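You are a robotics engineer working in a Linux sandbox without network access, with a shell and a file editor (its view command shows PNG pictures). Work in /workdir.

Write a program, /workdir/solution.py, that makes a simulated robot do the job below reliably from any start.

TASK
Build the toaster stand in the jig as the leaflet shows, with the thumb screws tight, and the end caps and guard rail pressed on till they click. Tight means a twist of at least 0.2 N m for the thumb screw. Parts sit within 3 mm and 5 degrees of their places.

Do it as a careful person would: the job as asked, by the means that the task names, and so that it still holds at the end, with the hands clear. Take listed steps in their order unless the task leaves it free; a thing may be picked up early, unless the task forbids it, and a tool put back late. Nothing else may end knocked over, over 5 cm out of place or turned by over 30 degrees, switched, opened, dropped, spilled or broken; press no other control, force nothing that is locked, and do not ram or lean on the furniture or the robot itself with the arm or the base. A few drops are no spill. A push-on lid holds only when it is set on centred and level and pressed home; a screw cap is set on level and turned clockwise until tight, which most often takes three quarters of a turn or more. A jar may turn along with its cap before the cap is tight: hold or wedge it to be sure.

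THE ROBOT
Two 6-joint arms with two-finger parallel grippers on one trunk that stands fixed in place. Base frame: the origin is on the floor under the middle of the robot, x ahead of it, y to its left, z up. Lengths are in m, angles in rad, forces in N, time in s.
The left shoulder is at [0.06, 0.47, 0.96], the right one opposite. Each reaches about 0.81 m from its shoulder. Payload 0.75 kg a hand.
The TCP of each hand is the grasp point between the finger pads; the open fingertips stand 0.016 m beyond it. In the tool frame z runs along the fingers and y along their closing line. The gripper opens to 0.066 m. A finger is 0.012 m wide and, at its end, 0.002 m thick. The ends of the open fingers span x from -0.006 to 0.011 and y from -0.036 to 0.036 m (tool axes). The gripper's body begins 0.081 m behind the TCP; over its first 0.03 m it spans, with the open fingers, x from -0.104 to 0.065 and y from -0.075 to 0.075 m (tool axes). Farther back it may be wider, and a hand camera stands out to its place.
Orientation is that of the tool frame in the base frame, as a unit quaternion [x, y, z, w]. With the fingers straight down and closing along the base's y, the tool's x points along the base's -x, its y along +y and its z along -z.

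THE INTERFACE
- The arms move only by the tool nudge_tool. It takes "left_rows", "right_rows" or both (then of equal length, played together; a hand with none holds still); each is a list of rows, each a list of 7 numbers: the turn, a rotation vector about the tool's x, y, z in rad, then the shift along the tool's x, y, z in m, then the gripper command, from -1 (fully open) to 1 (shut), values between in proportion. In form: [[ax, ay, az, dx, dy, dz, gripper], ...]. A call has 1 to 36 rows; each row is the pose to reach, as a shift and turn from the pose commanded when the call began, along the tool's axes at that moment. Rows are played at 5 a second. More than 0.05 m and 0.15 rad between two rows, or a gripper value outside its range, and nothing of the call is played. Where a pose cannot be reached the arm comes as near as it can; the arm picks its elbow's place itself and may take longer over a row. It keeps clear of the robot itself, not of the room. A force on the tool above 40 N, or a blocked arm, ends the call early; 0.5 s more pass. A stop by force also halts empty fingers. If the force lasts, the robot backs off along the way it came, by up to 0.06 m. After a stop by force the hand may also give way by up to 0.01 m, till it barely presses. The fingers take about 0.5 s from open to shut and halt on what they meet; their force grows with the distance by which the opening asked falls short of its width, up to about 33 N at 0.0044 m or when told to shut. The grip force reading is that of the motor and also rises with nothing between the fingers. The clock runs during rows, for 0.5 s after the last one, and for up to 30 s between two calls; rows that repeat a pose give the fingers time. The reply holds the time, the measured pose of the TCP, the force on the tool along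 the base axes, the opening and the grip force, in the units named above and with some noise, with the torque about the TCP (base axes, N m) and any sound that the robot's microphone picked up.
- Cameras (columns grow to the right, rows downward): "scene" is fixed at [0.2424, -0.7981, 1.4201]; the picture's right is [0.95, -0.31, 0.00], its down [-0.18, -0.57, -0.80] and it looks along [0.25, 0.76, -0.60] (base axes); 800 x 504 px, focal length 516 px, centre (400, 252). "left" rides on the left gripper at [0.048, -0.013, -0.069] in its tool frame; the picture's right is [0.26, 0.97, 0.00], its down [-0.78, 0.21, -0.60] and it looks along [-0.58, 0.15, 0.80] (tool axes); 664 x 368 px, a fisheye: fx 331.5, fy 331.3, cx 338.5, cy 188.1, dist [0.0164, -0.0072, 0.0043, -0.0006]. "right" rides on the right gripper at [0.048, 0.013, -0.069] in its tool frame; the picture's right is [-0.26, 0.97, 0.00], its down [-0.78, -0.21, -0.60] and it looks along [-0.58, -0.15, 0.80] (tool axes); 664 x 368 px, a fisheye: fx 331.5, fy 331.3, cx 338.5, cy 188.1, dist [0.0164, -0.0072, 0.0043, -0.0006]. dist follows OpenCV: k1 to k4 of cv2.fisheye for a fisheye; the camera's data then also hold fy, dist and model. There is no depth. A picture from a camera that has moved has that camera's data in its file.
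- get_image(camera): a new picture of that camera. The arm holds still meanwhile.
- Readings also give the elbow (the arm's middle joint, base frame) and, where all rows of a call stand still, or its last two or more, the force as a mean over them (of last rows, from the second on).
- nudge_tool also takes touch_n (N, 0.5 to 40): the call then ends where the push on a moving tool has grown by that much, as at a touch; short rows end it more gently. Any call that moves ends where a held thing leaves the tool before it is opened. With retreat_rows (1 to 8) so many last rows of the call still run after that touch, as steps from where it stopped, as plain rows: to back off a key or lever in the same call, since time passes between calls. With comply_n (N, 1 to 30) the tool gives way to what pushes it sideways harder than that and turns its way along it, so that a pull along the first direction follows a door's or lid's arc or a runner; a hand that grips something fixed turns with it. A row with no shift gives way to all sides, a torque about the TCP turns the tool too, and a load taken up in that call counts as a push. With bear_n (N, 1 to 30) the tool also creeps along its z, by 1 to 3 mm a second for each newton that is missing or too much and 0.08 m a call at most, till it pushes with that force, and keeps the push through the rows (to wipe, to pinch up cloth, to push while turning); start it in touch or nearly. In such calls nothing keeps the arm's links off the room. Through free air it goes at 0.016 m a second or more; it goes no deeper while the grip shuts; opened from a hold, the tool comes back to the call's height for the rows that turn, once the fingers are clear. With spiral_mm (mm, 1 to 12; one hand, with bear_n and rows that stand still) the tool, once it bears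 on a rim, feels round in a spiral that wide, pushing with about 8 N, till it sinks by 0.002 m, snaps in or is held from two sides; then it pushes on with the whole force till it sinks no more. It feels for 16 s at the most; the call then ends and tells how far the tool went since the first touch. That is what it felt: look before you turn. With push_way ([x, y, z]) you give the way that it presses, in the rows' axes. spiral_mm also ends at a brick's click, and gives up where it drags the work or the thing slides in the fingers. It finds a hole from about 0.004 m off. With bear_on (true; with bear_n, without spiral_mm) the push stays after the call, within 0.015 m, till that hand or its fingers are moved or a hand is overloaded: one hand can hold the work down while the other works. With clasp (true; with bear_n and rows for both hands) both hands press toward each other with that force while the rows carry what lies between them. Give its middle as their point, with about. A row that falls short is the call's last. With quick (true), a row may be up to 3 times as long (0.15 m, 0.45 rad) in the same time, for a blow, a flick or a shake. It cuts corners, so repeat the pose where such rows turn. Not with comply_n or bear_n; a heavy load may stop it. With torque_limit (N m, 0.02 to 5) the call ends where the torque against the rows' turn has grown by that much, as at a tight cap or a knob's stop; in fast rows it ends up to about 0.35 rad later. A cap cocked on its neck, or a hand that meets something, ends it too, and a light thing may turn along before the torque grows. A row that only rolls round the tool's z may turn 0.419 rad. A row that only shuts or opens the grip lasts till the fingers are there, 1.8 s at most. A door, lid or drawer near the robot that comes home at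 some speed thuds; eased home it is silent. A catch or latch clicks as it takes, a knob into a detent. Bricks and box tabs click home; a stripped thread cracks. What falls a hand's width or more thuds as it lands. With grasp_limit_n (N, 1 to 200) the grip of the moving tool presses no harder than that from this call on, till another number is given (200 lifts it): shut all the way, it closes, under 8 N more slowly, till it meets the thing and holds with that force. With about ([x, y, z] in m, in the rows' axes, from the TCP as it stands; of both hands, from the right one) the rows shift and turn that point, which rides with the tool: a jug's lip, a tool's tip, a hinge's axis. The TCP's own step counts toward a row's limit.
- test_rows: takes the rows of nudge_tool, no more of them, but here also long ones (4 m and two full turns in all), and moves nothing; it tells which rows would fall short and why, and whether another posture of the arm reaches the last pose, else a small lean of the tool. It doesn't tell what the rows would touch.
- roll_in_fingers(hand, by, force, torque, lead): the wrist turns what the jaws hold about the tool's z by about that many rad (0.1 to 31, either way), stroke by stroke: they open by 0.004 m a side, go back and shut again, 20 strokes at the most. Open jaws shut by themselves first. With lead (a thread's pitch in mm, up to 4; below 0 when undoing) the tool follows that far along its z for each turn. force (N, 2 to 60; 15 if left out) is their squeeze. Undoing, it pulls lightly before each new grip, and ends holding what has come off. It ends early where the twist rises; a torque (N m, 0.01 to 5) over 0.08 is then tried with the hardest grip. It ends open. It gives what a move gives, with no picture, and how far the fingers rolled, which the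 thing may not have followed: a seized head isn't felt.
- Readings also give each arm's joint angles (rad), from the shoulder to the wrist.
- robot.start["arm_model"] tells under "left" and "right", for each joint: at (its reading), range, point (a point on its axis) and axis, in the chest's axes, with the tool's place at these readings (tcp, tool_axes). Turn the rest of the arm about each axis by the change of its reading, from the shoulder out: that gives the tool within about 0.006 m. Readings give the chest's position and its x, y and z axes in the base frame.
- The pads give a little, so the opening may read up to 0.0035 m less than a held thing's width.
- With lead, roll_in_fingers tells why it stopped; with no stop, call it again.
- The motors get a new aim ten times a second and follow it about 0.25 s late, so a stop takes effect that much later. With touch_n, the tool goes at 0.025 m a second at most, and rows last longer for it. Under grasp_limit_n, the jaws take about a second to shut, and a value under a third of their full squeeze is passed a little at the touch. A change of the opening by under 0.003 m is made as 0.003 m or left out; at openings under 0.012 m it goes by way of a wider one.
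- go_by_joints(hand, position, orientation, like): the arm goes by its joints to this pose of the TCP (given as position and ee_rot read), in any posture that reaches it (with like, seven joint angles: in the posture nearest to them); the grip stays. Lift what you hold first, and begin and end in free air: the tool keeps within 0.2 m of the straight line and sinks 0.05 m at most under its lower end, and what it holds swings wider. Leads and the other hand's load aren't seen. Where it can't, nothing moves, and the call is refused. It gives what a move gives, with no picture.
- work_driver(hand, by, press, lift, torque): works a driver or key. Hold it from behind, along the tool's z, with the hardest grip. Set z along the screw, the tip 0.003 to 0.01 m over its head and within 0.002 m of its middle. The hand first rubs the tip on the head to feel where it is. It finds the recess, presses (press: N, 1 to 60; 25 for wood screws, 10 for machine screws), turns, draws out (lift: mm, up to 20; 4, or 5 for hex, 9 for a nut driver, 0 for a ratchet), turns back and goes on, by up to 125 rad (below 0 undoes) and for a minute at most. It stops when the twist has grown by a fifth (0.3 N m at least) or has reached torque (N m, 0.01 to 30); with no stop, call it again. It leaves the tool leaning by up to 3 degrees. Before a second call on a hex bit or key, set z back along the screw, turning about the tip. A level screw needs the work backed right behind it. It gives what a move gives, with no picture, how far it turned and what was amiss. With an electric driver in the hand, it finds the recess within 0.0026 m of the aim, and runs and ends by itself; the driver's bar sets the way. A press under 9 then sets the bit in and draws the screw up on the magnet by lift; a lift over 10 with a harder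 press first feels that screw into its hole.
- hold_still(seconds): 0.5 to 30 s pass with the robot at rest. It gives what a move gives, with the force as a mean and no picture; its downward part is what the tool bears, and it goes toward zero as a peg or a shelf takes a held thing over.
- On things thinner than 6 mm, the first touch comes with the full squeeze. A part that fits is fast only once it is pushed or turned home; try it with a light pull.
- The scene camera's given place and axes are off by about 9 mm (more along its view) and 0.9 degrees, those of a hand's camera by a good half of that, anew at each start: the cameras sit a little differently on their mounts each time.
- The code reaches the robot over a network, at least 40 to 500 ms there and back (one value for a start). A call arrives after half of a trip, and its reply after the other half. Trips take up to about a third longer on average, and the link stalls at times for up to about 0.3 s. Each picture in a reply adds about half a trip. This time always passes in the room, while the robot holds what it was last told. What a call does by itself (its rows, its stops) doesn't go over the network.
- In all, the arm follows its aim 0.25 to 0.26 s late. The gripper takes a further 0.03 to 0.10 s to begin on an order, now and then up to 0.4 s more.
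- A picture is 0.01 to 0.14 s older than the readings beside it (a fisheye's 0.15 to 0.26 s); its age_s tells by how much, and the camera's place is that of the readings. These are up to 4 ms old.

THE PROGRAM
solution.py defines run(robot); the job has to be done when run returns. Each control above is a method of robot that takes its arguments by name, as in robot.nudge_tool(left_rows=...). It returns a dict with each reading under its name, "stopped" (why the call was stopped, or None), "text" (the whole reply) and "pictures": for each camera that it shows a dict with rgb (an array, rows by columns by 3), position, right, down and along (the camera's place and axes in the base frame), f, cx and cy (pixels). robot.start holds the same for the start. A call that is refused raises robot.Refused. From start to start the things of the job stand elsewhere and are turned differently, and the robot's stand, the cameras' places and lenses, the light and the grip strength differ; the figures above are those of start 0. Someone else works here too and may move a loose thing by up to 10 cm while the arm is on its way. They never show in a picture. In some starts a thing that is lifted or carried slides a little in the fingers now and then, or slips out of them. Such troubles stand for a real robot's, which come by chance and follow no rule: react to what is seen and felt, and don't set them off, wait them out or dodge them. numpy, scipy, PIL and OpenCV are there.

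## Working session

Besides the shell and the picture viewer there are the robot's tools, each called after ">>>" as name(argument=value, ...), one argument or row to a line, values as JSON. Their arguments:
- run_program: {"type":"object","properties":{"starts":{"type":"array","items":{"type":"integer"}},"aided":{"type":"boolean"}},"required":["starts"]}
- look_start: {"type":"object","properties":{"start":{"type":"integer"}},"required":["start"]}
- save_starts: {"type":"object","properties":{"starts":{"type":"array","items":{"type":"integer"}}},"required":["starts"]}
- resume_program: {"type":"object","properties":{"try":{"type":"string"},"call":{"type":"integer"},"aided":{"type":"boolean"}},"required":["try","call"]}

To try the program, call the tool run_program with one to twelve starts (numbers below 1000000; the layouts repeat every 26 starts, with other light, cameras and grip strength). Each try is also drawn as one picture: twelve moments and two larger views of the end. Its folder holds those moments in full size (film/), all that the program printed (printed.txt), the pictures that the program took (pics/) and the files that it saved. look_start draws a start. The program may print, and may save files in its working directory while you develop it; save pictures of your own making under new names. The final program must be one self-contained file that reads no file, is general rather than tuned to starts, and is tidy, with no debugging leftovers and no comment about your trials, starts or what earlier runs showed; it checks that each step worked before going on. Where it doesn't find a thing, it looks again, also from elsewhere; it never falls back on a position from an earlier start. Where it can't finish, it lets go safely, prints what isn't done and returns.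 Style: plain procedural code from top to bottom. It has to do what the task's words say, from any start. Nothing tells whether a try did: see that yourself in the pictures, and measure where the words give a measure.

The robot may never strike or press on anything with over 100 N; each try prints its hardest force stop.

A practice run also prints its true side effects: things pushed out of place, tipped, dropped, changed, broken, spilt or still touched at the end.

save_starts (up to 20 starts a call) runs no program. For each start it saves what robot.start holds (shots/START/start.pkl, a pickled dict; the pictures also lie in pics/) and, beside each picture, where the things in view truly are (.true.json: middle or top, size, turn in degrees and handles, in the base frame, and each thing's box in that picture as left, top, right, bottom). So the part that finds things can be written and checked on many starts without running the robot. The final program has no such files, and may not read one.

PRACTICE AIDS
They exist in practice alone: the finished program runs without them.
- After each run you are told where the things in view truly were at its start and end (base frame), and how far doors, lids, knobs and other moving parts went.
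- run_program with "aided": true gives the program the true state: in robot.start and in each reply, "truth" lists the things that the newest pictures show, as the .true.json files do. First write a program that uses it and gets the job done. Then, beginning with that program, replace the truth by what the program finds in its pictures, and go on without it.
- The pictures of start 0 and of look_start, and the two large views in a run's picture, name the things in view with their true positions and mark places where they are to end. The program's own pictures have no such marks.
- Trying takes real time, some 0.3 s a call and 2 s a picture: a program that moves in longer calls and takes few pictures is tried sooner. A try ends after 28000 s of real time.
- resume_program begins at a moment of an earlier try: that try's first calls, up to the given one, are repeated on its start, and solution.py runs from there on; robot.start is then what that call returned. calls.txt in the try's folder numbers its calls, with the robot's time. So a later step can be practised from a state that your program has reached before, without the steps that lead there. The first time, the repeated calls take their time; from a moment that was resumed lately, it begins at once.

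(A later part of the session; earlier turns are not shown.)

```bash
cd /workdir; cat src/e_world.py src/f_plan.py
```

```text
# ---------------------------------------------------------------- what is known of the room
# One Kalman filter holds the errors of the arms, the mounts of the cameras and the poses of the things.

world = Record(robot=None, reading=None, arms={}, cameras={}, bodies=[], things=[], walls=[], seats=[],
               spread=np.zeros((0, 0)))
MASSES = {"frame": 0.3, "brace": 0.1, "shelf": 0.4, "rail": 0.05}


def size_of(turn_deg, shift_mm):
    """Spread of a pose from its turns about and shifts along the base's axes."""
    return np.diag(np.concatenate([np.broadcast_to(turn_deg, 3) * DEG, np.broadcast_to(shift_mm, 3) * MM]) ** 2)


def enrol(body, spread):
    n = len(world.spread)
    body.slot = slice(n, n + len(spread))
    world.spread = np.pad(world.spread, (0, len(spread)))
    world.spread[body.slot, body.slot] = spread
    world.bodies.append(body)
    return body


def add_thing(kind, T, spread):
    thing = Record(kind=kind, form=FORMS[kind], pose=T, parent=None, mass=MASSES.get(kind, 0.02), done=False,
                   fit=0.0, name=f"{kind} {1 + len(things_of(kind))}")
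    world.things.append(thing)
    return enrol(thing, spread)


def things_of(kind):
    return [thing for thing in world.things if thing.kind == kind]


def place(body):
    """A body's pose in the base frame."""
    if body.kind == "hand":
        return body.pose
    return body.pose if body.parent is None else place(body.parent) @ body.pose


def rates_of(body):
    """How a body's pose in the base frame changes with the filter's state."""
    J = np.zeros((6, len(world.spread)))
    if body.kind == "hand":
        links = true_links(body)
        joints = joint_rates(links)
        J[:, body.slot] = np.hstack([joints, joints * weight_torques(links, load_of(body)), np.eye(6)[:, 3:], np.eye(6)])
    elif body.parent is None:
        J[:, body.slot] = np.eye(6)
    else:
        parent = place(body.parent)
        J = step_at(parent[:3, 3], place(body)[:3, 3]) @ rates_of(body.parent)
        J[:, body.slot] = both(parent[:3, :3])
    return J


def rates_between(body, other):
    """How a body's pose changes with the state as seen from another body, in the base's axes."""
    return rates_of(body) - step_at(place(other)[:3, 3], place(body)[:3, 3]) @ rates_of(other)


def attach(thing, parent):
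    """From now on the thing moves with this body, or with none."""
    T = place(thing)
    frame = np.eye(4) if parent is None else place(parent)
    change = np.eye(len(world.spread))
    change[thing.slot] = both(frame[:3, :3].T) @ (rates_of(thing) if parent is None else rates_between(thing, parent))
    world.spread = change @ world.spread @ change.T
    thing.pose, thing.parent = inverse(frame) @ T, parent


def loosen(thing, spread, about=None):
    """The thing may have moved by this much, about its origin or another point."""
    M = np.eye(6) if about is None else step_at(about, place(thing)[:3, 3])
    if thing.parent is not None:
        M = both(place(thing.parent)[:3, :3].T) @ M
    world.spread[thing.slot, thing.slot] += M @ spread @ M.T


def set_place(thing, T, spread, parent=None):
    """Forget what was known of the thing's pose and start from this one."""
    thing.pose, thing.parent = T if parent is None else inverse(place(parent)) @ T, parent
    world.spread[thing.slot, :] = world.spread[:, thing.slot] = 0
    loosen(thing, spread)


def correct(change):
    for body in world.bodies:
        if body.kind == "hand":
            body.errors = body.errors + change[body.slot]
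            body.pose = true_links(body).tool
        else:
            body.pose = moved(body.pose, change[body.slot])


def learn(rates, miss, noise):
    """Take in that rates times the state's error is found to be the miss."""
    shared = world.spread @ rates.T
    gain = shared @ np.linalg.inv(rates @ shared + noise)
    world.spread = world.spread - gain @ shared.T
    correct(gain @ miss)


def set_joints(arm, q):
    fade = np.exp(-norm((q - arm.q) * (1, 1, 0.7, 0.4, 0.4, 0.2)) / 0.6)
    drift = slice(arm.slot.start + DRIFT.start, arm.slot.stop)
    world.spread[drift, :] *= fade
    world.spread[:, drift] *= fade
    world.spread[drift, drift] += np.diag((1 - fade ** 2) * DRIFT_SIZE ** 2)
    arm.errors[DRIFT] *= fade
    arm.q = q
    arm.pose = true_links(arm).tool


def take_reading(reading):
    world.reading = reading
    for arm in world.arms.values():
        set_joints(arm, read_joints(arm, reading))
        arm.opening = reading[arm.name + "_opening"]


def set_up(robot):
    start = robot.start
    world.robot, world.bodies, world.things, world.spread = robot, [], [], np.zeros((0, 0))
    for name, sign in zip(HANDS, SIDES):
        shoulder = np.round(np.add(start["chest position"], start["arm_model"][name]["point"][1]), 3)
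        arm = Record(kind="hand", name=name, sign=sign, shoulder=shoulder, errors=np.zeros(len(ERROR_SIZE)), held=None,
                     grip=-1.0)
        arm.q = arm.aim = read_joints(arm, start)
        world.arms[name] = enrol(arm, np.diag(ERROR_SIZE ** 2))
    take_reading(start)
    for name in (*HANDS, "scene"):
        T, arm = make_view(name, start["pictures"][name]).pose, world.arms.get(name)
        camera = Record(kind="camera", parent=arm, pose=T if arm is None else inverse(arm.pose) @ T)
        world.cameras[name] = enrol(camera, size_of(0.45, 4.5) if arm else size_of(0.8, 10))


def other_arm(arm):
    return world.arms[HANDS[arm.name == "left"]]


def finger_place(arm, side):
    return arm.pose @ pose((0, side * 0.4875 * arm.opening, 0))


def hulls_of(arm):
    links = true_links(arm)
    return [(FINGER_HULLS[side], finger_place(arm, side)) for side in SIDES] + [
        (FORMS["hand"], arm.pose), (FORMS["link"], pose(links.elbow, links.fore)),
        (FORMS["link"], pose(links.shoulder, axes_from(links.elbow - links.shoulder, links.upper[:, 1])))]


def arm_hulls():
    return gather([placed for arm in world.arms.values() for placed in hulls_of(arm)])


def thing_hulls():
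    return gather([(thing.form, place(thing)) for thing in world.things])


# ---------------------------------------------------------------- fitting shapes to pictures

def lay_on(views, form, T, spread, blockers):
    """Lay a shape on the edges of pictures, from a pose with a known spread.

    Gives the step from that pose, what the edges tell of it, how well they fit (0 to 1) and the points' count.
    """
    def outlines(step, spacing):
        lines = [outline(view, form, moved(T, step), blockers, view.hulls, spacing) for view in views]
        return [(view, line) for view, line in zip(views, lines) if len(line.index) > 5]

    step = np.zeros(6)
    seen = outlines(step, 4)
    if not seen:
        return step, np.zeros((6, 6)), 0.0, 0
    rates = np.vstack([line.rate for _, line in seen])
    doubt = np.sqrt(((rates @ spread) * rates).sum(1).mean())
    if doubt > 2.5:
        sparse = outlines(step, 4 * max(1, len(rates) / 150))
        step = search([(view, line, np.eye(6)) for view, line in sparse], spread, 3000 if doubt > 8 else 1200)
        seen = outlines(step, 4)
        if not seen:
            return step, np.zeros((6, 6)), 0.0, 0
        rates = np.vstack([line.rate for _, line in seen])
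    for view, line in seen:
        find_edges(view, line, 6)
    edges = Record(found=np.vstack([line.found for _, line in seen]),
                   strength=np.vstack([line.strength for _, line in seen]))
    begun = step
    for blur in (2.5, 2.5, 2, 2, 1.5, 1.5, 1, 1, 0.8, 0.8):
        aim, weight = pull_of(edges, rates @ (step - begun), min(blur, 0.8 + doubt))
        told = rates.T @ (rates * weight[:, None]) / (1 + blur ** 2)
        pull = rates.T @ (weight * (aim + rates @ begun)) / (1 + blur ** 2)
        step = spread @ np.linalg.solve(np.eye(6) + told @ spread, pull)
    return step, told, float(weight.mean() / 0.8), len(weight)


def refresh(view):
    """Place the view's camera and the arms as they were when it was taken, by what is known now."""
    for arm, (q, opening) in zip(world.arms.values(), view.arms):
        set_joints(arm, q)
        arm.opening = opening
    view.pose, view.hulls = place(world.cameras[view.camera]), arm_hulls()


def measure(view, body, form, T, blockers, least_fit=0.55):
    """Fit a shape that moves with a body to a picture, and take the result into the filter."""
    camera = world.cameras[view.camera]
    refresh(view)
    if blockers is None:
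        view.hulls = None
    rates = step_at(place(body)[:3, 3], T[:3, 3]) @ rates_between(body, camera)
    middle = carry(T, form.corners.mean(0))
    slack = 0.15 + 0.7 * norm(middle - view.pose[:3, 3])
    M = step_at(middle, T[:3, 3])
    shared = world.spread @ rates.T
    spread = rates @ shared + M @ size_of(slack * MM / np.ptp(form.corners, axis=0).max() / DEG, slack) @ M.T
    step, told, fit, count = lay_on([view], form, T, spread, blockers)
    if fit >= least_fit and count >= 12:
        world.spread = world.spread - shared @ told @ np.linalg.solve(np.eye(6) + spread @ told, shared.T)
        world.spread = (world.spread + world.spread.T) / 2
        correct(shared @ np.linalg.solve(spread, step))
    return fit, count


def measure_fingers(view):
    arm = world.arms[view.camera]
    for side in SIDES * 2:
        measure(view, arm, FINGER_LINES[side], finger_place(arm, side), None)
    refresh(view)


def measure_things(view, things):
    """Fit the things to a picture, the surest first."""
    view.fits = {}
    for thing in sorted(things, key=lambda t: np.trace(world.spread[t.slot, t.slot][3:, 3:]) - 1e-9 * len(t.form.rank)):
        view.fits[thing.name] = measure(view, thing, thing.form, place(thing), thing_hulls())
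    refresh(view)


def picture_of(camera, reply=None):
    view = make_view(camera, (reply or world.robot.get_image(camera=camera))["pictures"][camera])
    view.arms = [(arm.q, arm.opening) for arm in world.arms.values()]
    refresh(view)
    return view


def look(camera, things=None):
    view = picture_of(camera)
    measure_things(view, world.things if things is None else things)
    return view


# ---------------------------------------------------------------- keeping clear

FAR = 0.04


def finger_balls():
    """Balls (x, y, z, radius) that fill the finger on the side of +y, with its tip at y = 0."""
    balls, z = [], 15.0
    while z > -78:
        back, front, inner, outer = (np.interp(-z, (-16, 37, 50, 81), values) for values in (
            (-1.5, -18.6, -23, -25), (9.4, 19.8, 29.5, 24), (0, 5.3, 6, 6), (2.1, 24, 28, 34)))
        r = (outer - inner) / 2
        balls += [(x, inner + r, z, r) for x in np.linspace(back + r, front - r, 4 if z > 5 else 3)]
        z -= max(3, 1.3 * r)
    return np.array(balls) * MM


def body_balls(sign):
    balls = [(x, y, -96, 16) for x in (-15, 15) for y in np.linspace(-60, 60, 7)]
    balls += [(x, y, z, 17) for x in (-89, -68) for y in (-8, 8) for z in (-101, -120)]
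    balls += [(-45, 0, -120, 24), (0, 0, -135, 38), (0, 0, -170, 38), (0, 0, -205, 42)]
    balls += [(54, 14 * sign, -77, 17), (40, 14 * sign, -95, 14)]
    return np.array(balls, float) * MM


FINGER_BALLS = finger_balls()


def hand_balls(arm, opening):
    finger = FINGER_BALLS + (0, opening / 2, 0, 0)
    return np.vstack([finger, finger * (1, -1, 1, 1), body_balls(arm.sign)])


def placed_balls(T, balls):
    centres = balls[:, :3] @ np.swapaxes(T[..., :3, :3], -1, -2) + T[..., None, :3, 3]
    return np.concatenate([centres, np.broadcast_to(balls[:, 3:], centres.shape[:-1] + (1,))], -1)


def link_balls(links):
    share = np.linspace(0, 0.85, 6)[:, None]
    fore = links.elbow[..., None, :] + share * (links.wrist - links.elbow)[..., None, :]
    return np.concatenate([fore, np.full(fore.shape[:-1] + (1,), 0.042)], -1)


def gaps_to(balls, placed):
    """Distance of each ball from the nearest of some placed shapes, up to FAR."""
    centres, radii = np.ascontiguousarray(balls[:, :3].T, np.float32), balls[:, 3].astype(np.float32)
    gaps = np.full(len(balls), FAR, np.float32)
    low, high = centres.min(1) - radii.max() - FAR, centres.max(1) + radii.max() + FAR
    for form, T in placed:
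        middle, half = carry(T, (form.low + form.high) / 2), (form.high - form.low) / 2
        if (np.abs(middle - (low + high) / 2) > (high - low) / 2 + np.abs(T[:3, :3]) @ half).any():
            continue
        local = T[:3, :3].T.astype(np.float32) @ (centres - T[:3, 3:].astype(np.float32))
        x, y, z = (np.abs(local[k] - float(form.low[k] + half[k])) - float(half[k]) for k in range(3))
        near = np.nonzero(np.maximum(np.maximum(x, y), z) < radii + gaps)[0]
        if len(near):
            rounding = form.boxes[:, 6:]
            x, y, z = (np.abs(local[k, near] - form.boxes[:, k, None]) - form.boxes[:, 3 + k, None] for k in range(3))
            flat = box_gap(x + rounding, y + rounding) - rounding
            gaps[near] = np.minimum(gaps[near], box_gap(flat, z).min(0) - radii[near])
    return gaps


def box_gap(a, b):
    """Distance from a corner, given the distances beyond its two sides."""
    return np.sqrt(np.maximum(a, 0) ** 2 + np.maximum(b, 0) ** 2) + np.minimum(np.maximum(a, b), 0)


def gap_to(balls, form, T):
    return gaps_to(balls, [(form, T)])


def room_gap(balls, placed):
    """For each set of balls, its least distance from the table and some placed shapes."""
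    flat = balls.reshape(-1, 4)
    return np.minimum(flat[:, 2] - flat[:, 3] - TABLE, gaps_to(flat, placed)).reshape(balls.shape[:-1]).min(-1)


def ball_gap(balls, others):
    """For each set of balls, its least distance from some other balls."""
    flat = balls.reshape(-1, 4)
    gaps = np.full(len(flat), FAR)
    low, high = (others[:, :3] - others[:, 3:]).min(0) - FAR, (others[:, :3] + others[:, 3:]).max(0) + FAR
    near = ((flat[:, :3] + flat[:, 3:] > low) & (flat[:, :3] - flat[:, 3:] < high)).all(1)
    if near.any():
        gaps[near] = (cdist(flat[near, :3], others[:, :3]) - others[:, 3]).min(1) - flat[near, 3]
    return np.minimum(gaps.reshape(balls.shape[:-1]).min(-1), FAR)


def in_hand(thing):
    while thing is not None and thing.kind != "hand":
        thing = thing.parent
    return thing


def obstacles(skip=(), walls=True):
    placed = [(thing.form, place(thing)) for thing in world.things if not any(thing is other for other in skip)]
    return placed + world.walls if walls else placed


def arm_balls(arm, links, opening):
    return np.concatenate([placed_balls(links.tool, hand_balls(arm, opening)), link_balls(links)], -2)


def arm_gap(arm, q, opening=None):
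    """For one or many sets of joint angles, how near the arm and its load come to anything."""
    links, other = true_links(arm, q), other_arm(arm)
    balls = arm_balls(arm, links, arm.opening if opening is None else opening)
    if arm.held:
        balls = np.concatenate([balls, placed_balls(links.tool @ arm.held.pose, arm.held.form.balls)], -2)
    gap = room_gap(balls, obstacles([arm.held]))
    others = arm_balls(other, true_links(other), other.opening) + (0, 0, 0, 0.008)
    gap = np.minimum(gap, ball_gap(balls, np.vstack([others[:2 * len(FINGER_BALLS):5], others[2 * len(FINGER_BALLS):]])))
    return np.minimum(gap, links.tool[..., 0, 3] - 0.18)


def joint_span(a, b):
    return np.linalg.norm((a - b) * (0.6, 0.5, 0.35, 0.15, 0.2, 0.13), axis=-1)


def joint_line(a, b, pitch):
    return a + np.linspace(0, 1, int(joint_span(a, b) / pitch) + 2)[1:, None] * (b - a)


def waypoints(arm, goal, scatter, level, count=240):
    """Joint angles strewn round the way to a goal, mostly higher up; a load may be kept level."""
    share = np.clip(RANDOM.uniform(-0.35, 1.35, (count, 1)), 0, 1)
    tools = true_links(arm, arm.q + share * (goal - arm.q)).tool
    step = share[::2] * step_between(arm.pose, true_links(arm, goal).tool)
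    tools[::2, :3, :3] = Rotation.from_rotvec(step[:, :3]).as_matrix() @ arm.pose[:3, :3]
    tools[::2, :3, 3] = arm.pose[:3, 3] + step[:, 3:]
    size = scatter * RANDOM.uniform(0.15, 1, (count, 1))
    tools[:, :3, 3] += size * (RANDOM.normal(size=(count, 3)) * (0.6, 0.6, 0.5) + (-0.3, 0, 0.9))
    turns = RANDOM.normal(size=(count, 3)) * (size * (1.5, 1.5, 2.5) + (0, 0, 0.15))
    if level:
        turns[:, :2] = 0.3 * turns[:, :2] + np.cross(tools[:, :3, :3] @ arm.pose[2, :3], Z)[:, :2]
    tools[:, :3, :3] = Rotation.from_rotvec(turns).as_matrix() @ tools[:, :3, :3]
    nodes = readings_for(arm, tools)
    return nodes[leeway(nodes) > 0.05]


def route(arm, goal, most_tilt=None, wanted=0.025):
    """Joint angles that lead to the goal clear of everything, or None. A load may be kept near its present tilt."""
    start = arm.q
    ends = arm_gap(arm, np.array([start, goal]))

    def spare(q):
        needed = np.minimum(ends[0] - 3 * MM + 0.15 * joint_span(q, start), ends[1] - 3 * MM + 0.15 * joint_span(q, goal))
        left = arm_gap(arm, q) - np.minimum(needed, wanted)
        if most_tilt:
            left = np.where(chain(arm, q, arm.shoulder).tool[:, 2, :3] @ arm.pose[2, :3] < np.cos(most_tilt), -1, left)
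        return left

    def is_clear(a, b):
        line = joint_line(a, b, 0.012)
        return (len(line) < 8 or spare(line[2::5]).min() >= 0) and spare(line).min() >= 0

    if is_clear(start, goal):
        return [goal]
    nodes, lengths, checked = np.array([start, goal]), np.full((2, 2), np.inf), set()
    for scatter in (0.08, 0.15, 0.25):
        more, known = np.vstack([start, waypoints(arm, goal, scatter, bool(most_tilt))]), lengths
        nodes = np.vstack([nodes, more[1:][spare(more)[1:] > 2 * MM]])
        spans = joint_span(nodes[:, None], nodes[None])
        lengths = 0.02 + spans + 2 * scatter * spans ** 2 / 0.1
        lengths[:len(known), :len(known)][np.isinf(known)] = np.inf
        for _ in range(120):
            before = dijkstra(lengths, indices=0, return_predecessors=True)[1]
            if before[1] < 0:
                break
            path = [1]
            while path[0] != 0:
                path.insert(0, before[path[0]])
            for a, b in sorted(set(zip(path, path[1:])) - checked, key=lambda pair: min(pair)):
                checked.add((a, b))
                if not is_clear(nodes[a], nodes[b]):
                    lengths[a, b] = lengths[b, a] = np.inf
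                    break
            else:
                corners = list(nodes[path])
                for k in reversed(range(1, len(corners) - 1)):
                    if is_clear(corners[k - 1], corners[k + 1]):
                        del corners[k]
                return corners[1:]
    return None
```

```bash
cd /workdir; cat src/g_move.py src/h_look.py src/i_find.py
```

```text
# ---------------------------------------------------------------- moving
# A joint sags under weight and trails its aim by a band of friction; the aims allow for both.

SAG = np.array([0, 2.4, 2.5, 12, 4, 0]) * 1e-3
SOFTNESS = np.array([10, 5, 6, 30, 15, 30]) * 1e-3
BAND, BAND_PER_WEIGHT = np.array([2, 4.5, 6, 2.5, 3, 2.8]) * 1e-3, np.array([0, 1.2, 0, 0, 0, 0]) * 1e-3


def grip_for(opening):
    return float(np.clip(1 - opening / 0.033, -1, 1))


def torques_from(links, force, point):
    return (np.cross(point[..., None, :] - links.points, force[..., None, :]) * links.axes).sum(-1)


def sag_and_band(arm, q):
    links = chain(arm, q, arm.shoulder)
    own = weight_torques(links, 0.0)
    load = 0 * own
    if arm.held:
        middle = (links.tool @ arm.held.pose @ np.append(arm.held.form.corners.mean(0), 1))[..., :3]
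        load = torques_from(links, -9.81 * arm.held.mass * Z, middle)
    return SAG * own + SOFTNESS * load, BAND + BAND_PER_WEIGHT * np.abs(own + load)


def aims_for(arm, path):
    sags, bands = sag_and_band(arm, np.vstack([arm.q, path]))
    lead, before, aims = np.clip(arm.aim + sags[0] - arm.q, -bands[0], bands[0]), arm.q, []
    for q, sag, band in zip(path, sags[1:], bands[1:]):
        lead, before = np.clip(lead + 25 * (q - before), -band, band), q
        aims.append(q - sag + lead)
    return np.array(aims)


def paced(arm, corners, speed=1.0):
    """Joint angles row by row along straight pieces, starting and ending gently."""
    fine = np.vstack([corners[0]] + [joint_line(a, b, 0.002) for a, b in zip(corners, corners[1:])])
    tools = chain(arm, fine, arm.shoulder).tool
    shifts = np.linalg.norm(np.diff(tools[:, :3, 3], axis=0), axis=1)
    turns = np.linalg.norm(rotvec_of(tools[1:, :3, :3] @ np.swapaxes(tools[:-1, :3, :3], 1, 2)), axis=1)
    effort = np.maximum.reduce([shifts / 0.04, turns / 0.11, np.abs(np.diff(fine, axis=0)).max(1) / 0.18]) / speed
    effort = np.concatenate([[0], np.cumsum(effort + 1e-9)])
    pace = np.ones(int(effort[-1]) + 2)
    pace[[0, -1]] = 0.5
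    at = np.cumsum(pace) / pace.sum() * effort[-1]
    return np.column_stack([np.interp(at, effort, joint) for joint in fine.T])


def rows_to(arm, aims, grip):
    """Rows for the first aims that fit into one call, and the aims that are left; long steps are halved."""
    aims = np.vstack([arm.aim, aims])
    for _ in range(6):
        tools = chain(arm, aims, arm.shoulder).tool
        steps = inverse(tools[:-1]) @ tools[1:]
        long = (np.linalg.norm(steps[:, :3, 3], axis=1) > 0.048) | (np.linalg.norm(rotvec_of(steps[:, :3, :3]), axis=1) > 0.135)
        if not long.any():
            break
        at = np.nonzero(long)[0]
        aims = np.insert(aims, at + 1, (aims[at] + aims[at + 1]) / 2, 0)
    local = inverse(tools[0]) @ tools[1:37]
    rows = np.column_stack([rotvec_of(local[:, :3, :3]), local[:, :3, 3], np.full(len(local), grip)])
    rows = rows[np.cumsum(np.linalg.norm(rows[:, :3], axis=1) > 2.2) == 0]
    return rows, aims[1:len(rows) + 1], aims[len(rows) + 1:]


def play(arm, aims, free=True, **options):
    """Send the aims. After a move through free air, where the joints came to rest shows what the aim truly is."""
    for _ in range(20):
        rows, sent, aims = rows_to(arm, aims, arm.grip)
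        expected = arm.q
        for aim, sag, band in zip(sent, *sag_and_band(arm, sent)):
            expected = np.clip(expected, aim + sag - band, aim + sag + band)
        reply = world.robot.nudge_tool(**{arm.name + "_rows": rows.tolist()}, **options)
        take_reading(reply)
        arm.aim, arm.miss = sent[-1], arm.q - expected
        if reply["stopped"]:
            arm.aim = arm.q.copy()
            break
        if not len(aims):
            if free:
                arm.aim = arm.aim + 0.6 * arm.miss
            break
    return reply


def follow(arm, path, **options):
    aims = aims_for(arm, np.array(path))
    return play(arm, np.vstack([aims, aims[-1]]), **options)


def straight(A, B, pitch=0.004):
    """Poses on the straight way from one to another."""
    step = step_between(A, B)
    count = int(max(norm(step[3:]), 0.15 * norm(step[:3])) / pitch) + 1
    return np.array([moved(A, step * (k + 1) / count) for k in range(count)])


def glide(arm, *poses, speed=0.4, start=None, **options):
    """Move the tool in straight lines through the poses; False if the move was stopped."""
    corners = [arm.pose if start is None else start, *poses]
    path = [paced(arm, readings_for(arm, [A, *straight(A, B)]), speed) for A, B in zip(corners, poses)]
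    return not follow(arm, np.vstack(path), **options)["stopped"]


def set_grip(arm, grip):
    arm.grip = grip
    play(arm, np.array([arm.aim]), free=False)


def off_target(arm, target, points, way):
    """How far some points of the tool are from where the target wants them: across a way at most, and along it."""
    miss = carry(arm.pose, points) - carry(target, points)
    along = miss @ way
    return np.linalg.norm(miss - along[:, None] * way, axis=1).max(), along.mean()


def bring(arm, target, points, way, tolerance, tries=4):
    """Come to a pose along a way, again and again until some points of the tool are near enough to their places."""
    for attempt in range(tries):
        run_up = [shifted(target, -0.004 * way)] if attempt or abs(off_target(arm, target, points, way)[1]) < 0.003 else []
        if not glide(arm, *run_up, target):
            return False
        across, along = off_target(arm, target, points, way)
        trace("bring", across / MM, along / MM)  #D
        if across < tolerance * (1 + 0.2 * attempt) and abs(along) < 2 * MM:
            break
    return True


def travel(arm, q, speed=1.0, **limits):
    corners = route(arm, q, **limits)
    if corners is None: trace("no route")  #D
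    return corners is not None and not follow(arm, paced(arm, [arm.q, *corners], speed))["stopped"]


# ---------------------------------------------------------------- looking

def viewpoints(arm, target, near, far, lowest, count):
    """Poses of the hand from which its camera has the target above or between its fingers."""
    height = RANDOM.uniform(np.sin(lowest), 1, count)
    around = RANDOM.uniform(0, 2 * np.pi, count)
    ways = -np.column_stack([np.sqrt(1 - height ** 2) * np.cos(around), np.sqrt(1 - height ** 2) * np.sin(around), height])
    across = unit(np.cross(ways, RANDOM.normal(size=(count, 3))))
    axes = np.stack([across, np.cross(ways, across), ways], -1)
    off_centre = RANDOM.normal(size=(count, 3)) * (0.08, 0.12, 0) + (-0.2, 0, 0)
    cameras = np.tile(np.eye(4), (count, 1, 1))
    cameras[:, :3, :3] = axes @ Rotation.from_rotvec(off_centre).as_matrix()
    cameras[:, :3, 3] = target - ways * RANDOM.uniform(near, far, (count, 1))
    return cameras @ inverse(world.cameras[arm.name].pose), cameras[:, :3, 3], ways


def go_to_see(arm, points, near, far, seen_from=(), lowest=35 * DEG, wanted=0.035):
    """Take the hand to where its camera sees these points well, from another side than before."""
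    points = np.atleast_2d(points)
    target = points.mean(0)
    tools, eyes, ways = viewpoints(arm, target, near, far, lowest, 4000)
    q = readings_for(arm, tools)
    merit = -1.2 * joint_span(q, arm.q) - 0.5 * np.linalg.norm(eyes - target, axis=1) / far - 0.3 * ways[:, 2]
    for eye in seen_from:
        merit -= 1.2 * ramp(np.arccos(np.clip(ways @ unit(target - eye), -1, 1)), 50 * DEG, 0)
    usable = np.nonzero((leeway(q) > 0.12) & (q[:, 2] > 0.8))[0]
    usable = usable[np.argsort(-merit[usable])][:150]
    if len(usable):
        usable = usable[arm_gap(arm, q[usable]) >= wanted][:40]
    pieces = gather([(form, T) for form, T in obstacles([arm.held], walls=False)] + hulls_of(other_arm(arm)))
    for k in usable:
        merit[k] -= 3 * hidden(eyes[k], points, pieces, -1.5 * MM).mean()
    return any(travel(arm, q[k]) for k in sorted(usable, key=lambda k: -merit[k])[:4])


def blobs_of(view, tone, least_area):
    mask = (tone_maps(view, 0)[TONES.index(tone)] > 50).astype(np.uint8)
    _, _, stats, centres = cv2.connectedComponentsWithStats(cv2.morphologyEx(mask, cv2.MORPH_CLOSE, np.ones((5, 5))))
    return [(centre, area) for centre, area in zip(centres[1:], stats[1:, 4]) if area >= least_area]


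def jig_from(views):
    """The jig's rough pose from its orange sockets, or None if fewer than three show."""
    spots = []
    for view in views:
        for centre, area in blobs_of(view, "orange", 40):
            ray = rays_of(view, centre)[0]
            distance = (TABLE + 0.03 - view.pose[2, 3]) / min(ray[2], -1e-3)
            if 0.014 < np.sqrt(area) / view.focal[0] * distance < 0.06:
                spots.append(view.pose[:3, 3] + distance * ray)
    if len(spots) < 3:
        return None
    spots = np.array(spots) * (1, 1, 0)
    sockets = np.array([(x * POST_X, y * FRAME_Y, 0) for x in SIDES for y in SIDES]) * MM
    best, found = 0, None
    for yaw in np.arange(-90, 90, 3) * DEG:
        corners = sockets @ turn(yaw * Z).T
        for middle in (spots[:, None] - corners).reshape(-1, 3):
            near = np.exp(-(cdist(spots, middle + corners) / 0.04) ** 2)
            if np.sort(near.max(0))[1] > 0.3 and near.sum() + 2 * near.max(0).sum() > best:
                best = near.sum() + 2 * near.max(0).sum()
                middle = middle + np.average(spots[:, None] - corners - middle, (0, 1), near + 1e-9)
                found = pose(middle + TABLE * Z, turn(yaw * Z))
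    return found


def park(arm):
    rest = readings_for(arm, pose((0.27, -0.5 * arm.sign, 1.1), np.diag([-1.0, 1, -1])))
    return joint_span(arm.q, rest) < 0.03 or travel(arm, rest)


def views_of(arm, points, count, near, far, seen_from=(), **limits):
    """Pictures of some points from several sides; what is known already is fitted to each."""
    views = []
    for _ in range(count):
        if go_to_see(arm, points, near, far, [*seen_from, *(view.pose[:3, 3] for view in views)], **limits):
            views.append(look(arm.name))
    return views


# ---------------------------------------------------------------- finding things

CUES = {"frame": ("dark",), "shelf": ("dark",), "brace": ("dark",), "rail": ("steel",), "cap": ("teal",),
        "screw": ("brass", "steel"), "hook": ("white", "steel"), "frame tray": ("wood",), "shelf tray": ("wood",),
        "small tray": ("wood",)}
COUNTS = {"frame": 2, "shelf": 1, "brace": 3, "rail": 1, "frame tray": 1, "shelf tray": 1, "small tray": 1, "cap": 4,
          "screw": 4, "hook": 5}
RESTS = {"hook": [np.eye(3), turn(np.pi * X), turn(83 * DEG * X), turn(-83 * DEG * X)],
         "screw": [np.eye(3), turn(np.pi * X), turn(69 * DEG * X)]}
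RAISED = {"frame": 0.012, "shelf": 0.025, "brace": 0.03, "rail": 0.012, "cap": 0.04, "screw": 0.04, "hook": 0.04}
SMALL = ("cap", "screw", "hook")


def depths_of(view):
    """For every fourth pixel, how far the camera sees before a known thing is in the way; 0 on the arms."""
    height, width = view.rgb.shape[:2]
    grid = np.stack(np.meshgrid(np.arange(1.5, width, 4), np.arange(1.5, height, 4)), -1)
    eye, known, depths = view.pose[:3, 3], gather(obstacles([arm.held for arm in world.arms.values()], False)), []
    for pixels in np.array_split(grid.reshape(-1, 2), 12):
        rays, far = rays_of(view, pixels), np.full(len(pixels), 2.0)
        clear = in_picture(view, pixels, 0) & (crossings(eye, rays, far, view.hulls, 1.5 * MM) == 2)
        depths.append(clear * crossings(eye, rays, far, known, 0))
    return cv2.erode(np.concatenate(depths).reshape(grid.shape[:2]).astype(np.float32), np.ones((2, 2)))


def strange_edges(view):
    """How near each pixel is to an edge that no known thing accounts for."""
    edges, pieces = thin_edges(view).max(0).astype(np.float32) / 100, thing_hulls()
    for thing in world.things:
        line = outline(view, thing.form, place(thing), pieces, spacing=1)
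        for pixel, normal in zip(line.pixels[::2], line.normal[::2]):
            along = 3 * np.array([-normal[1], normal[0]])
            cv2.line(edges, np.round(pixel - along).astype(int), np.round(pixel + along).astype(int), 0, 5)
    return blurred(cv2.dilate(edges, np.ones((3, 3))), 1.2)


def field_of(views, tones, low, high, pitch):
    """In a box of cells, how surely each holds something of a tone: all views that have it in sight should agree."""
    axes = [np.arange(a, b + pitch, pitch, dtype=np.float32) for a, b in zip(low, high)]
    layer = np.stack(np.meshgrid(axes[0], axes[1], np.float32(0), indexing="ij"), -1)[:, :, 0]
    count = np.zeros((len(axes[2]), *layer.shape[:2]), np.float32)
    doubt = np.zeros((len(tones), *count.shape), np.float32)
    for view in views:
        refresh(view)
        depths = depths_of(view)
        images = [strange_edges(view) if tone == "steel" else tone_maps(view, 0)[TONES.index(tone)] * np.float32(0.01)
                  for tone in tones]
        eye, R = view.pose[:3, 3].astype(np.float32), view.pose[:3, :3].astype(np.float32)
        for k, z in enumerate(axes[2]):
            local = (layer - eye) @ R + z * R[2]
            pixels, distance = project(view, local), np.sqrt(np.einsum("ijk,ijk->ij", local, local))
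            seen = distance < cv2.remap(depths, (pixels - 1.5) / 4, None, cv2.INTER_NEAREST) + MM
            weight = (seen & (local[..., 2] > 0.03)) * np.minimum(1, 120 * pitch / distance)
            count[k] += weight
            for total, image in zip(doubt, images):
                total[k] += weight * (1 - cv2.remap(image, pixels, None, cv2.INTER_LINEAR))
    take_reading(world.reading)
    values = np.exp(-2.5 * (doubt + 0.3) / (count + 0.3))
    values[:, :, [0, -1]] = values[:, :, :, [0, -1]] = values[:, -1] = 0
    return Record(low=np.array(low, np.float32), pitch=pitch, values=dict(zip(tones, values)))


def cells_of(field, points):
    depth, length, width = next(iter(field.values.values())).shape
    x, y, z = (np.clip((points[..., k] - field.low[k]) / field.pitch + 0.5, 0, size - 1).astype(np.int32)
               for k, size in enumerate((length, width, depth)))
    return (z * length + x) * width + y


def probes_of(kind, tone):
    """Points just inside the pieces of a tone, and points just outside the shape."""
    form = FORMS[kind]
    own = (form.tone == TONES.index(tone)) & ((form.left[:, 2] + form.right[:, 2] > -0.5) | (kind in SMALL))
    points, outward = form.points[own], unit(form.left + form.right)[own]
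    if tone == "wood":
        outward = unit(outward * (1, 1, 0))
    inner = points - outward * {"steel": 1, "dark": 6, "wood": 8}.get(tone, 4) * MM
    outer = points + outward * (7 if kind in SMALL else 12) * MM
    outer = outer[gap_to(np.pad(outer, ((0, 0), (0, 1))), form, np.eye(4)) > 5 * MM]
    return scattered(inner, 40 // len(CUES[kind])), scattered(outer, 40 // len(CUES[kind]))


def proposals(kind, field):
    """Poses at which a field suggests the thing at rest near the field's floor, the best first."""
    probes = {tone: probes_of(kind, tone) for tone in CUES[kind]}
    anchors = probes[CUES[kind][0]][0]
    heat = field.values[CUES[kind][0]]
    around = cv2.blur(heat.reshape(-1, heat.shape[2]), (int(0.05 / field.pitch),) * 2).reshape(heat.shape)
    heat = (np.maximum(heat - 0.8 * around, 0) ** 2).astype(float).ravel() + 1e-12
    seeds = 60000
    z, x, y = np.unravel_index(RANDOM.choice(len(heat), seeds, p=heat / heat.sum()), around.shape)
    rests = np.array(RESTS.get(kind, [np.eye(3)]))
    R = spin(RANDOM.uniform(-np.pi, np.pi, seeds), 2) @ rests[RANDOM.integers(len(rests), size=seeds)]
    if kind in ("hook", "screw"):
        R[::2] = Rotation.random(seeds // 2, rng=RANDOM).as_matrix()
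    p = field.low + field.pitch * np.column_stack([x, y, z])
    p -= np.einsum("nij,nj->ni", R, anchors[RANDOM.integers(len(anchors), size=seeds)])
    middle, corners = FORMS[kind].points.mean(0), scattered(FORMS[kind].corners, 24)
    size = np.linalg.norm(FORMS[kind].points - middle, axis=1).max()
    tilt = {"hook": 0.7, "screw": 0.7, "cap": 0.2, "brace": 0.25}.get(kind, 0.0)
    for scale in np.append(np.geomspace(3, 0.4, 12) * field.pitch, 0):
        lowest = (R[:, 2] @ corners.T).min(1) + p[:, 2]
        p[:, 2] += np.clip(lowest, TABLE, max(field.low[2] - 2 * MM, TABLE) + RAISED.get(kind, 0)) - lowest
        score = np.zeros(len(p))
        for part in np.array_split(np.arange(len(p)), len(p) // 5000 + 1):
            turns, shifts = np.swapaxes(R[part], 1, 2).astype(np.float32), p[part, None].astype(np.float32)
            for tone, (inner, outer) in probes.items():
                values = field.values[tone].ravel()
                inner, outer = inner @ turns + shifts, outer @ turns + shifts
                score[part] += values[cells_of(field, inner)].mean(1) - values[cells_of(field, outer)].mean(1)
        centres, order = p + R @ middle, np.argsort(-score)[:20000]
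        cells = np.column_stack([centres / 0.02, R[:, :, 0] * 1.2 * (kind != "screw"), R[:, :, 2] * 1.2])
        best = order[np.sort(np.unique(np.round(cells[order]), axis=0, return_index=True)[1])][:200]
        R, p, centres, score = R[best], p[best], centres[best], score[best]
        if scale:
            noise = RANDOM.normal(size=(16 * len(best), 6)) * scale * RANDOM.uniform(0.2, 1, (16 * len(best), 1))
            noise[:len(best)] = 0
            R = Rotation.from_rotvec(noise[:, :3] * (tilt, tilt, 1) / size).as_matrix() @ np.tile(R, (16, 1, 1))
            p = np.tile(centres, (16, 1)) + noise[:, 3:] * (1, 1, 0.6) - R @ middle
    return [(pose(*both), value / len(probes)) for both, value in zip(zip(p, R), score)]


def apart_from(A, B):
    """How far two poses of a small thing are apart, whatever its turn about its own axis."""
    return norm(A[:3, 3] - B[:3, 3]) + 0.015 * norm(A[:3, 2] - B[:3, 2])


def joined(*records):
    return Record(**{name: np.concatenate([getattr(record, name) for record in records]) for name in vars(records[0])})


def middle_of(form, T):
    return carry(T, (form.low + form.high) / 2)


def best_views(kind, views, T, count):
    """The views that show most of a thing at this pose."""
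    pieces = joined(gather([(FORMS[kind], T)]), thing_hulls())
    shown = [len(outline(view, FORMS[kind], T, pieces, view.hulls, 8).index) for view in views]
    return [views[k] for k in np.argsort(shown)[::-1][:count] if shown[k] > 3]


def try_pose(kind, views, T, slacks=(4.0, 1.0)):
    """Lay a thing on the edges of the pictures near a pose; gives the pose, how well it fits and its merit."""
    form, blockers = FORMS[kind], thing_hulls()
    size = np.ptp(form.corners, axis=0).max() / 2
    for slack in slacks:
        angle = slack * MM / size / DEG * (1.5 if kind in SMALL else 1)
        level = 1 if kind in SMALL or kind == "brace" else 0.1
        M = step_at(middle_of(form, T), T[:3, 3])
        spread = size_of((angle * level, angle * level, angle), (slack, slack, 0.1 if "tray" in kind else slack))
        step, _, fit, count = lay_on(views, form, T, M @ spread @ M.T, joined(gather([(form, T)]), blockers))
        T = moved(T, step)
    usual = kind == "cap" and T[2, 2] > 0.95 or any(apart_from(T, seat) < 3 * MM for seat in seats_of(kind))
    return Record(pose=T, fit=fit, count=count, merit=(fit - 0.5 + 0.12 * usual) * count)


def overlap(kind, T):
    """The share of a thing's outline that would lie inside other things."""
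    balls = placed_balls(T, FORMS[kind].balls)
    gaps = [gap_to(balls, thing.form, place(thing)) - (4 if thing.kind == kind else -2) * MM for thing in world.things]
    return float((np.min([*gaps, balls[:, 2] - TABLE + 3 * MM], 0) < 0).mean())


def seats_of(kind):
    """Where the small tray has places for things of a kind."""
    seats = {"cap": [(0, -32 - 42 * k, 8.5) for k in range(4)], "screw": [(0, 153 - 46.3 * k, 22.8) for k in range(4)],
             "hook": [(71.2, k * POCKET_PITCH, 58.6) for k in range(-2, 3)]}.get(kind, [])
    return [place(tray) @ pose(np.multiply(seat, MM)) for tray in things_of("small tray") for seat in seats]


def variants(kind, T):
    """Poses in which a thing looks much as in this one."""
    if kind in ("frame", "shelf"):
        return [T @ pose(R=turn(np.pi * Z))]
    if "tray" in kind:
        return [turned(T, np.pi * Z, middle_of(FORMS[kind], T))]
    if kind == "cap":
        quarters = [X, -X, Y, -Y, 2 * X]
        return [turned(T, T[:3, :3] @ axis * np.pi / 2, middle_of(FORMS[kind], T)) for axis in quarters]
    return []


def rough_score(kind, views, T, blockers):
    """How well a pose, or one within some millimetres of it, lies on the pictures' edges."""
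    pieces, score = joined(gather([(FORMS[kind], T)]), blockers), 0
    shifts = 2.5 * MM * np.array(list(itertools.product((0, -1, 1), repeat=3)))
    for view in views:
        line = outline(view, FORMS[kind], T, pieces, view.hulls, 5)
        score += map_score(view, line, line.pixels + np.tensordot(shifts, line.slope, (1, 2)), 2) - 0.15 * len(line.index)
    return np.max(score)


def best_pose(kind, views, poses, count, likely=()):
    """Of several poses of a thing at one place, the one that fits the pictures best; the likely ones are all tried."""
    views, blockers = best_views(kind, views, poses[0], 4), thing_hulls()
    poses = sorted(poses, key=lambda T: -rough_score(kind, views, T, blockers) + 200 * overlap(kind, T))
    tried = [try_pose(kind, views, T) for T in poses[:count]] + [try_pose(kind, views, T, (1.2,)) for T in likely]
    best = max(tried, key=lambda each: each.merit * (overlap(kind, each.pose) < 0.15))
    return max([best] + [try_pose(kind, views, T, (2, 1)) for T in variants(kind, best.pose)], key=lambda each: each.merit)


def blank(field, form, T):
    """Take a thing out of a field."""
    hot = np.flatnonzero(np.maximum.reduce(list(field.values.values())) > 0.15)
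    z, x, y = np.unravel_index(hot, next(iter(field.values.values())).shape)
    balls = np.column_stack([field.low + field.pitch * np.column_stack([x, y, z]), 0 * x])
    for part in np.array_split(np.arange(len(hot)), len(hot) // 20000 + 1):
        inside = hot[part][gap_to(balls[part], form, T) < max(2 * field.pitch, 4 * MM)]
        for values in field.values.values():
            values.ravel()[inside] = 0.1


def next_find(kind, views, field, likely=()):
    """The thing that the field suggests most, laid on the pictures' edges; None if it suggests nothing."""
    suggested = [(T, score) for T, score in proposals(kind, field)[:80] if score > 0.08 and overlap(kind, T) < 0.3]
    if not suggested:
        return None
    head = FORMS[kind].middles[0] if kind in SMALL else FORMS[kind].points.mean(0)
    poses, likely = ([T for T in some if norm(carry(T, head) - carry(suggested[0][0], head)) < 0.016]
                     for some in ([T for T, _ in suggested], [*seats_of(kind), *likely]))
    found = best_pose(kind, views, poses[:40 if kind in SMALL else 6], {"hook": 4, "screw": 3}.get(kind, 1), likely)
    found.score = suggested[0][1]  #D
    found.good = found.fit > 0.62 and found.count > (40 if kind in SMALL else 200) and overlap(kind, found.pose) < 0.15
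    blank(field, FORMS[kind], found.pose if found.good else suggested[0][0])
    return found


def take_in(kind, views, field):
    """Add the missing things of a kind to what is known, as far as they are found; gives the doubtful finds."""
    doubtful = []
    while len(things_of(kind)) < COUNTS[kind] and len(doubtful) < 4:
        found = next_find(kind, views, field)
        if found is None:
            break
        if DEBUG: DEBUG(kind, found, found.good)  #D
        if not found.good:
            doubtful.append(found)
            continue
        level = 3 if kind in SMALL else 1 if kind == "brace" else 0.3
        thing = add_thing(kind, found.pose, size_of((level, level, 3 if kind in SMALL else 1), 2))
        for view in best_views(kind, views, found.pose, 4):
            measure(view, thing, thing.form, place(thing), thing_hulls())
        take_reading(world.reading)
    return doubtful
DEBUG = None  #D
```

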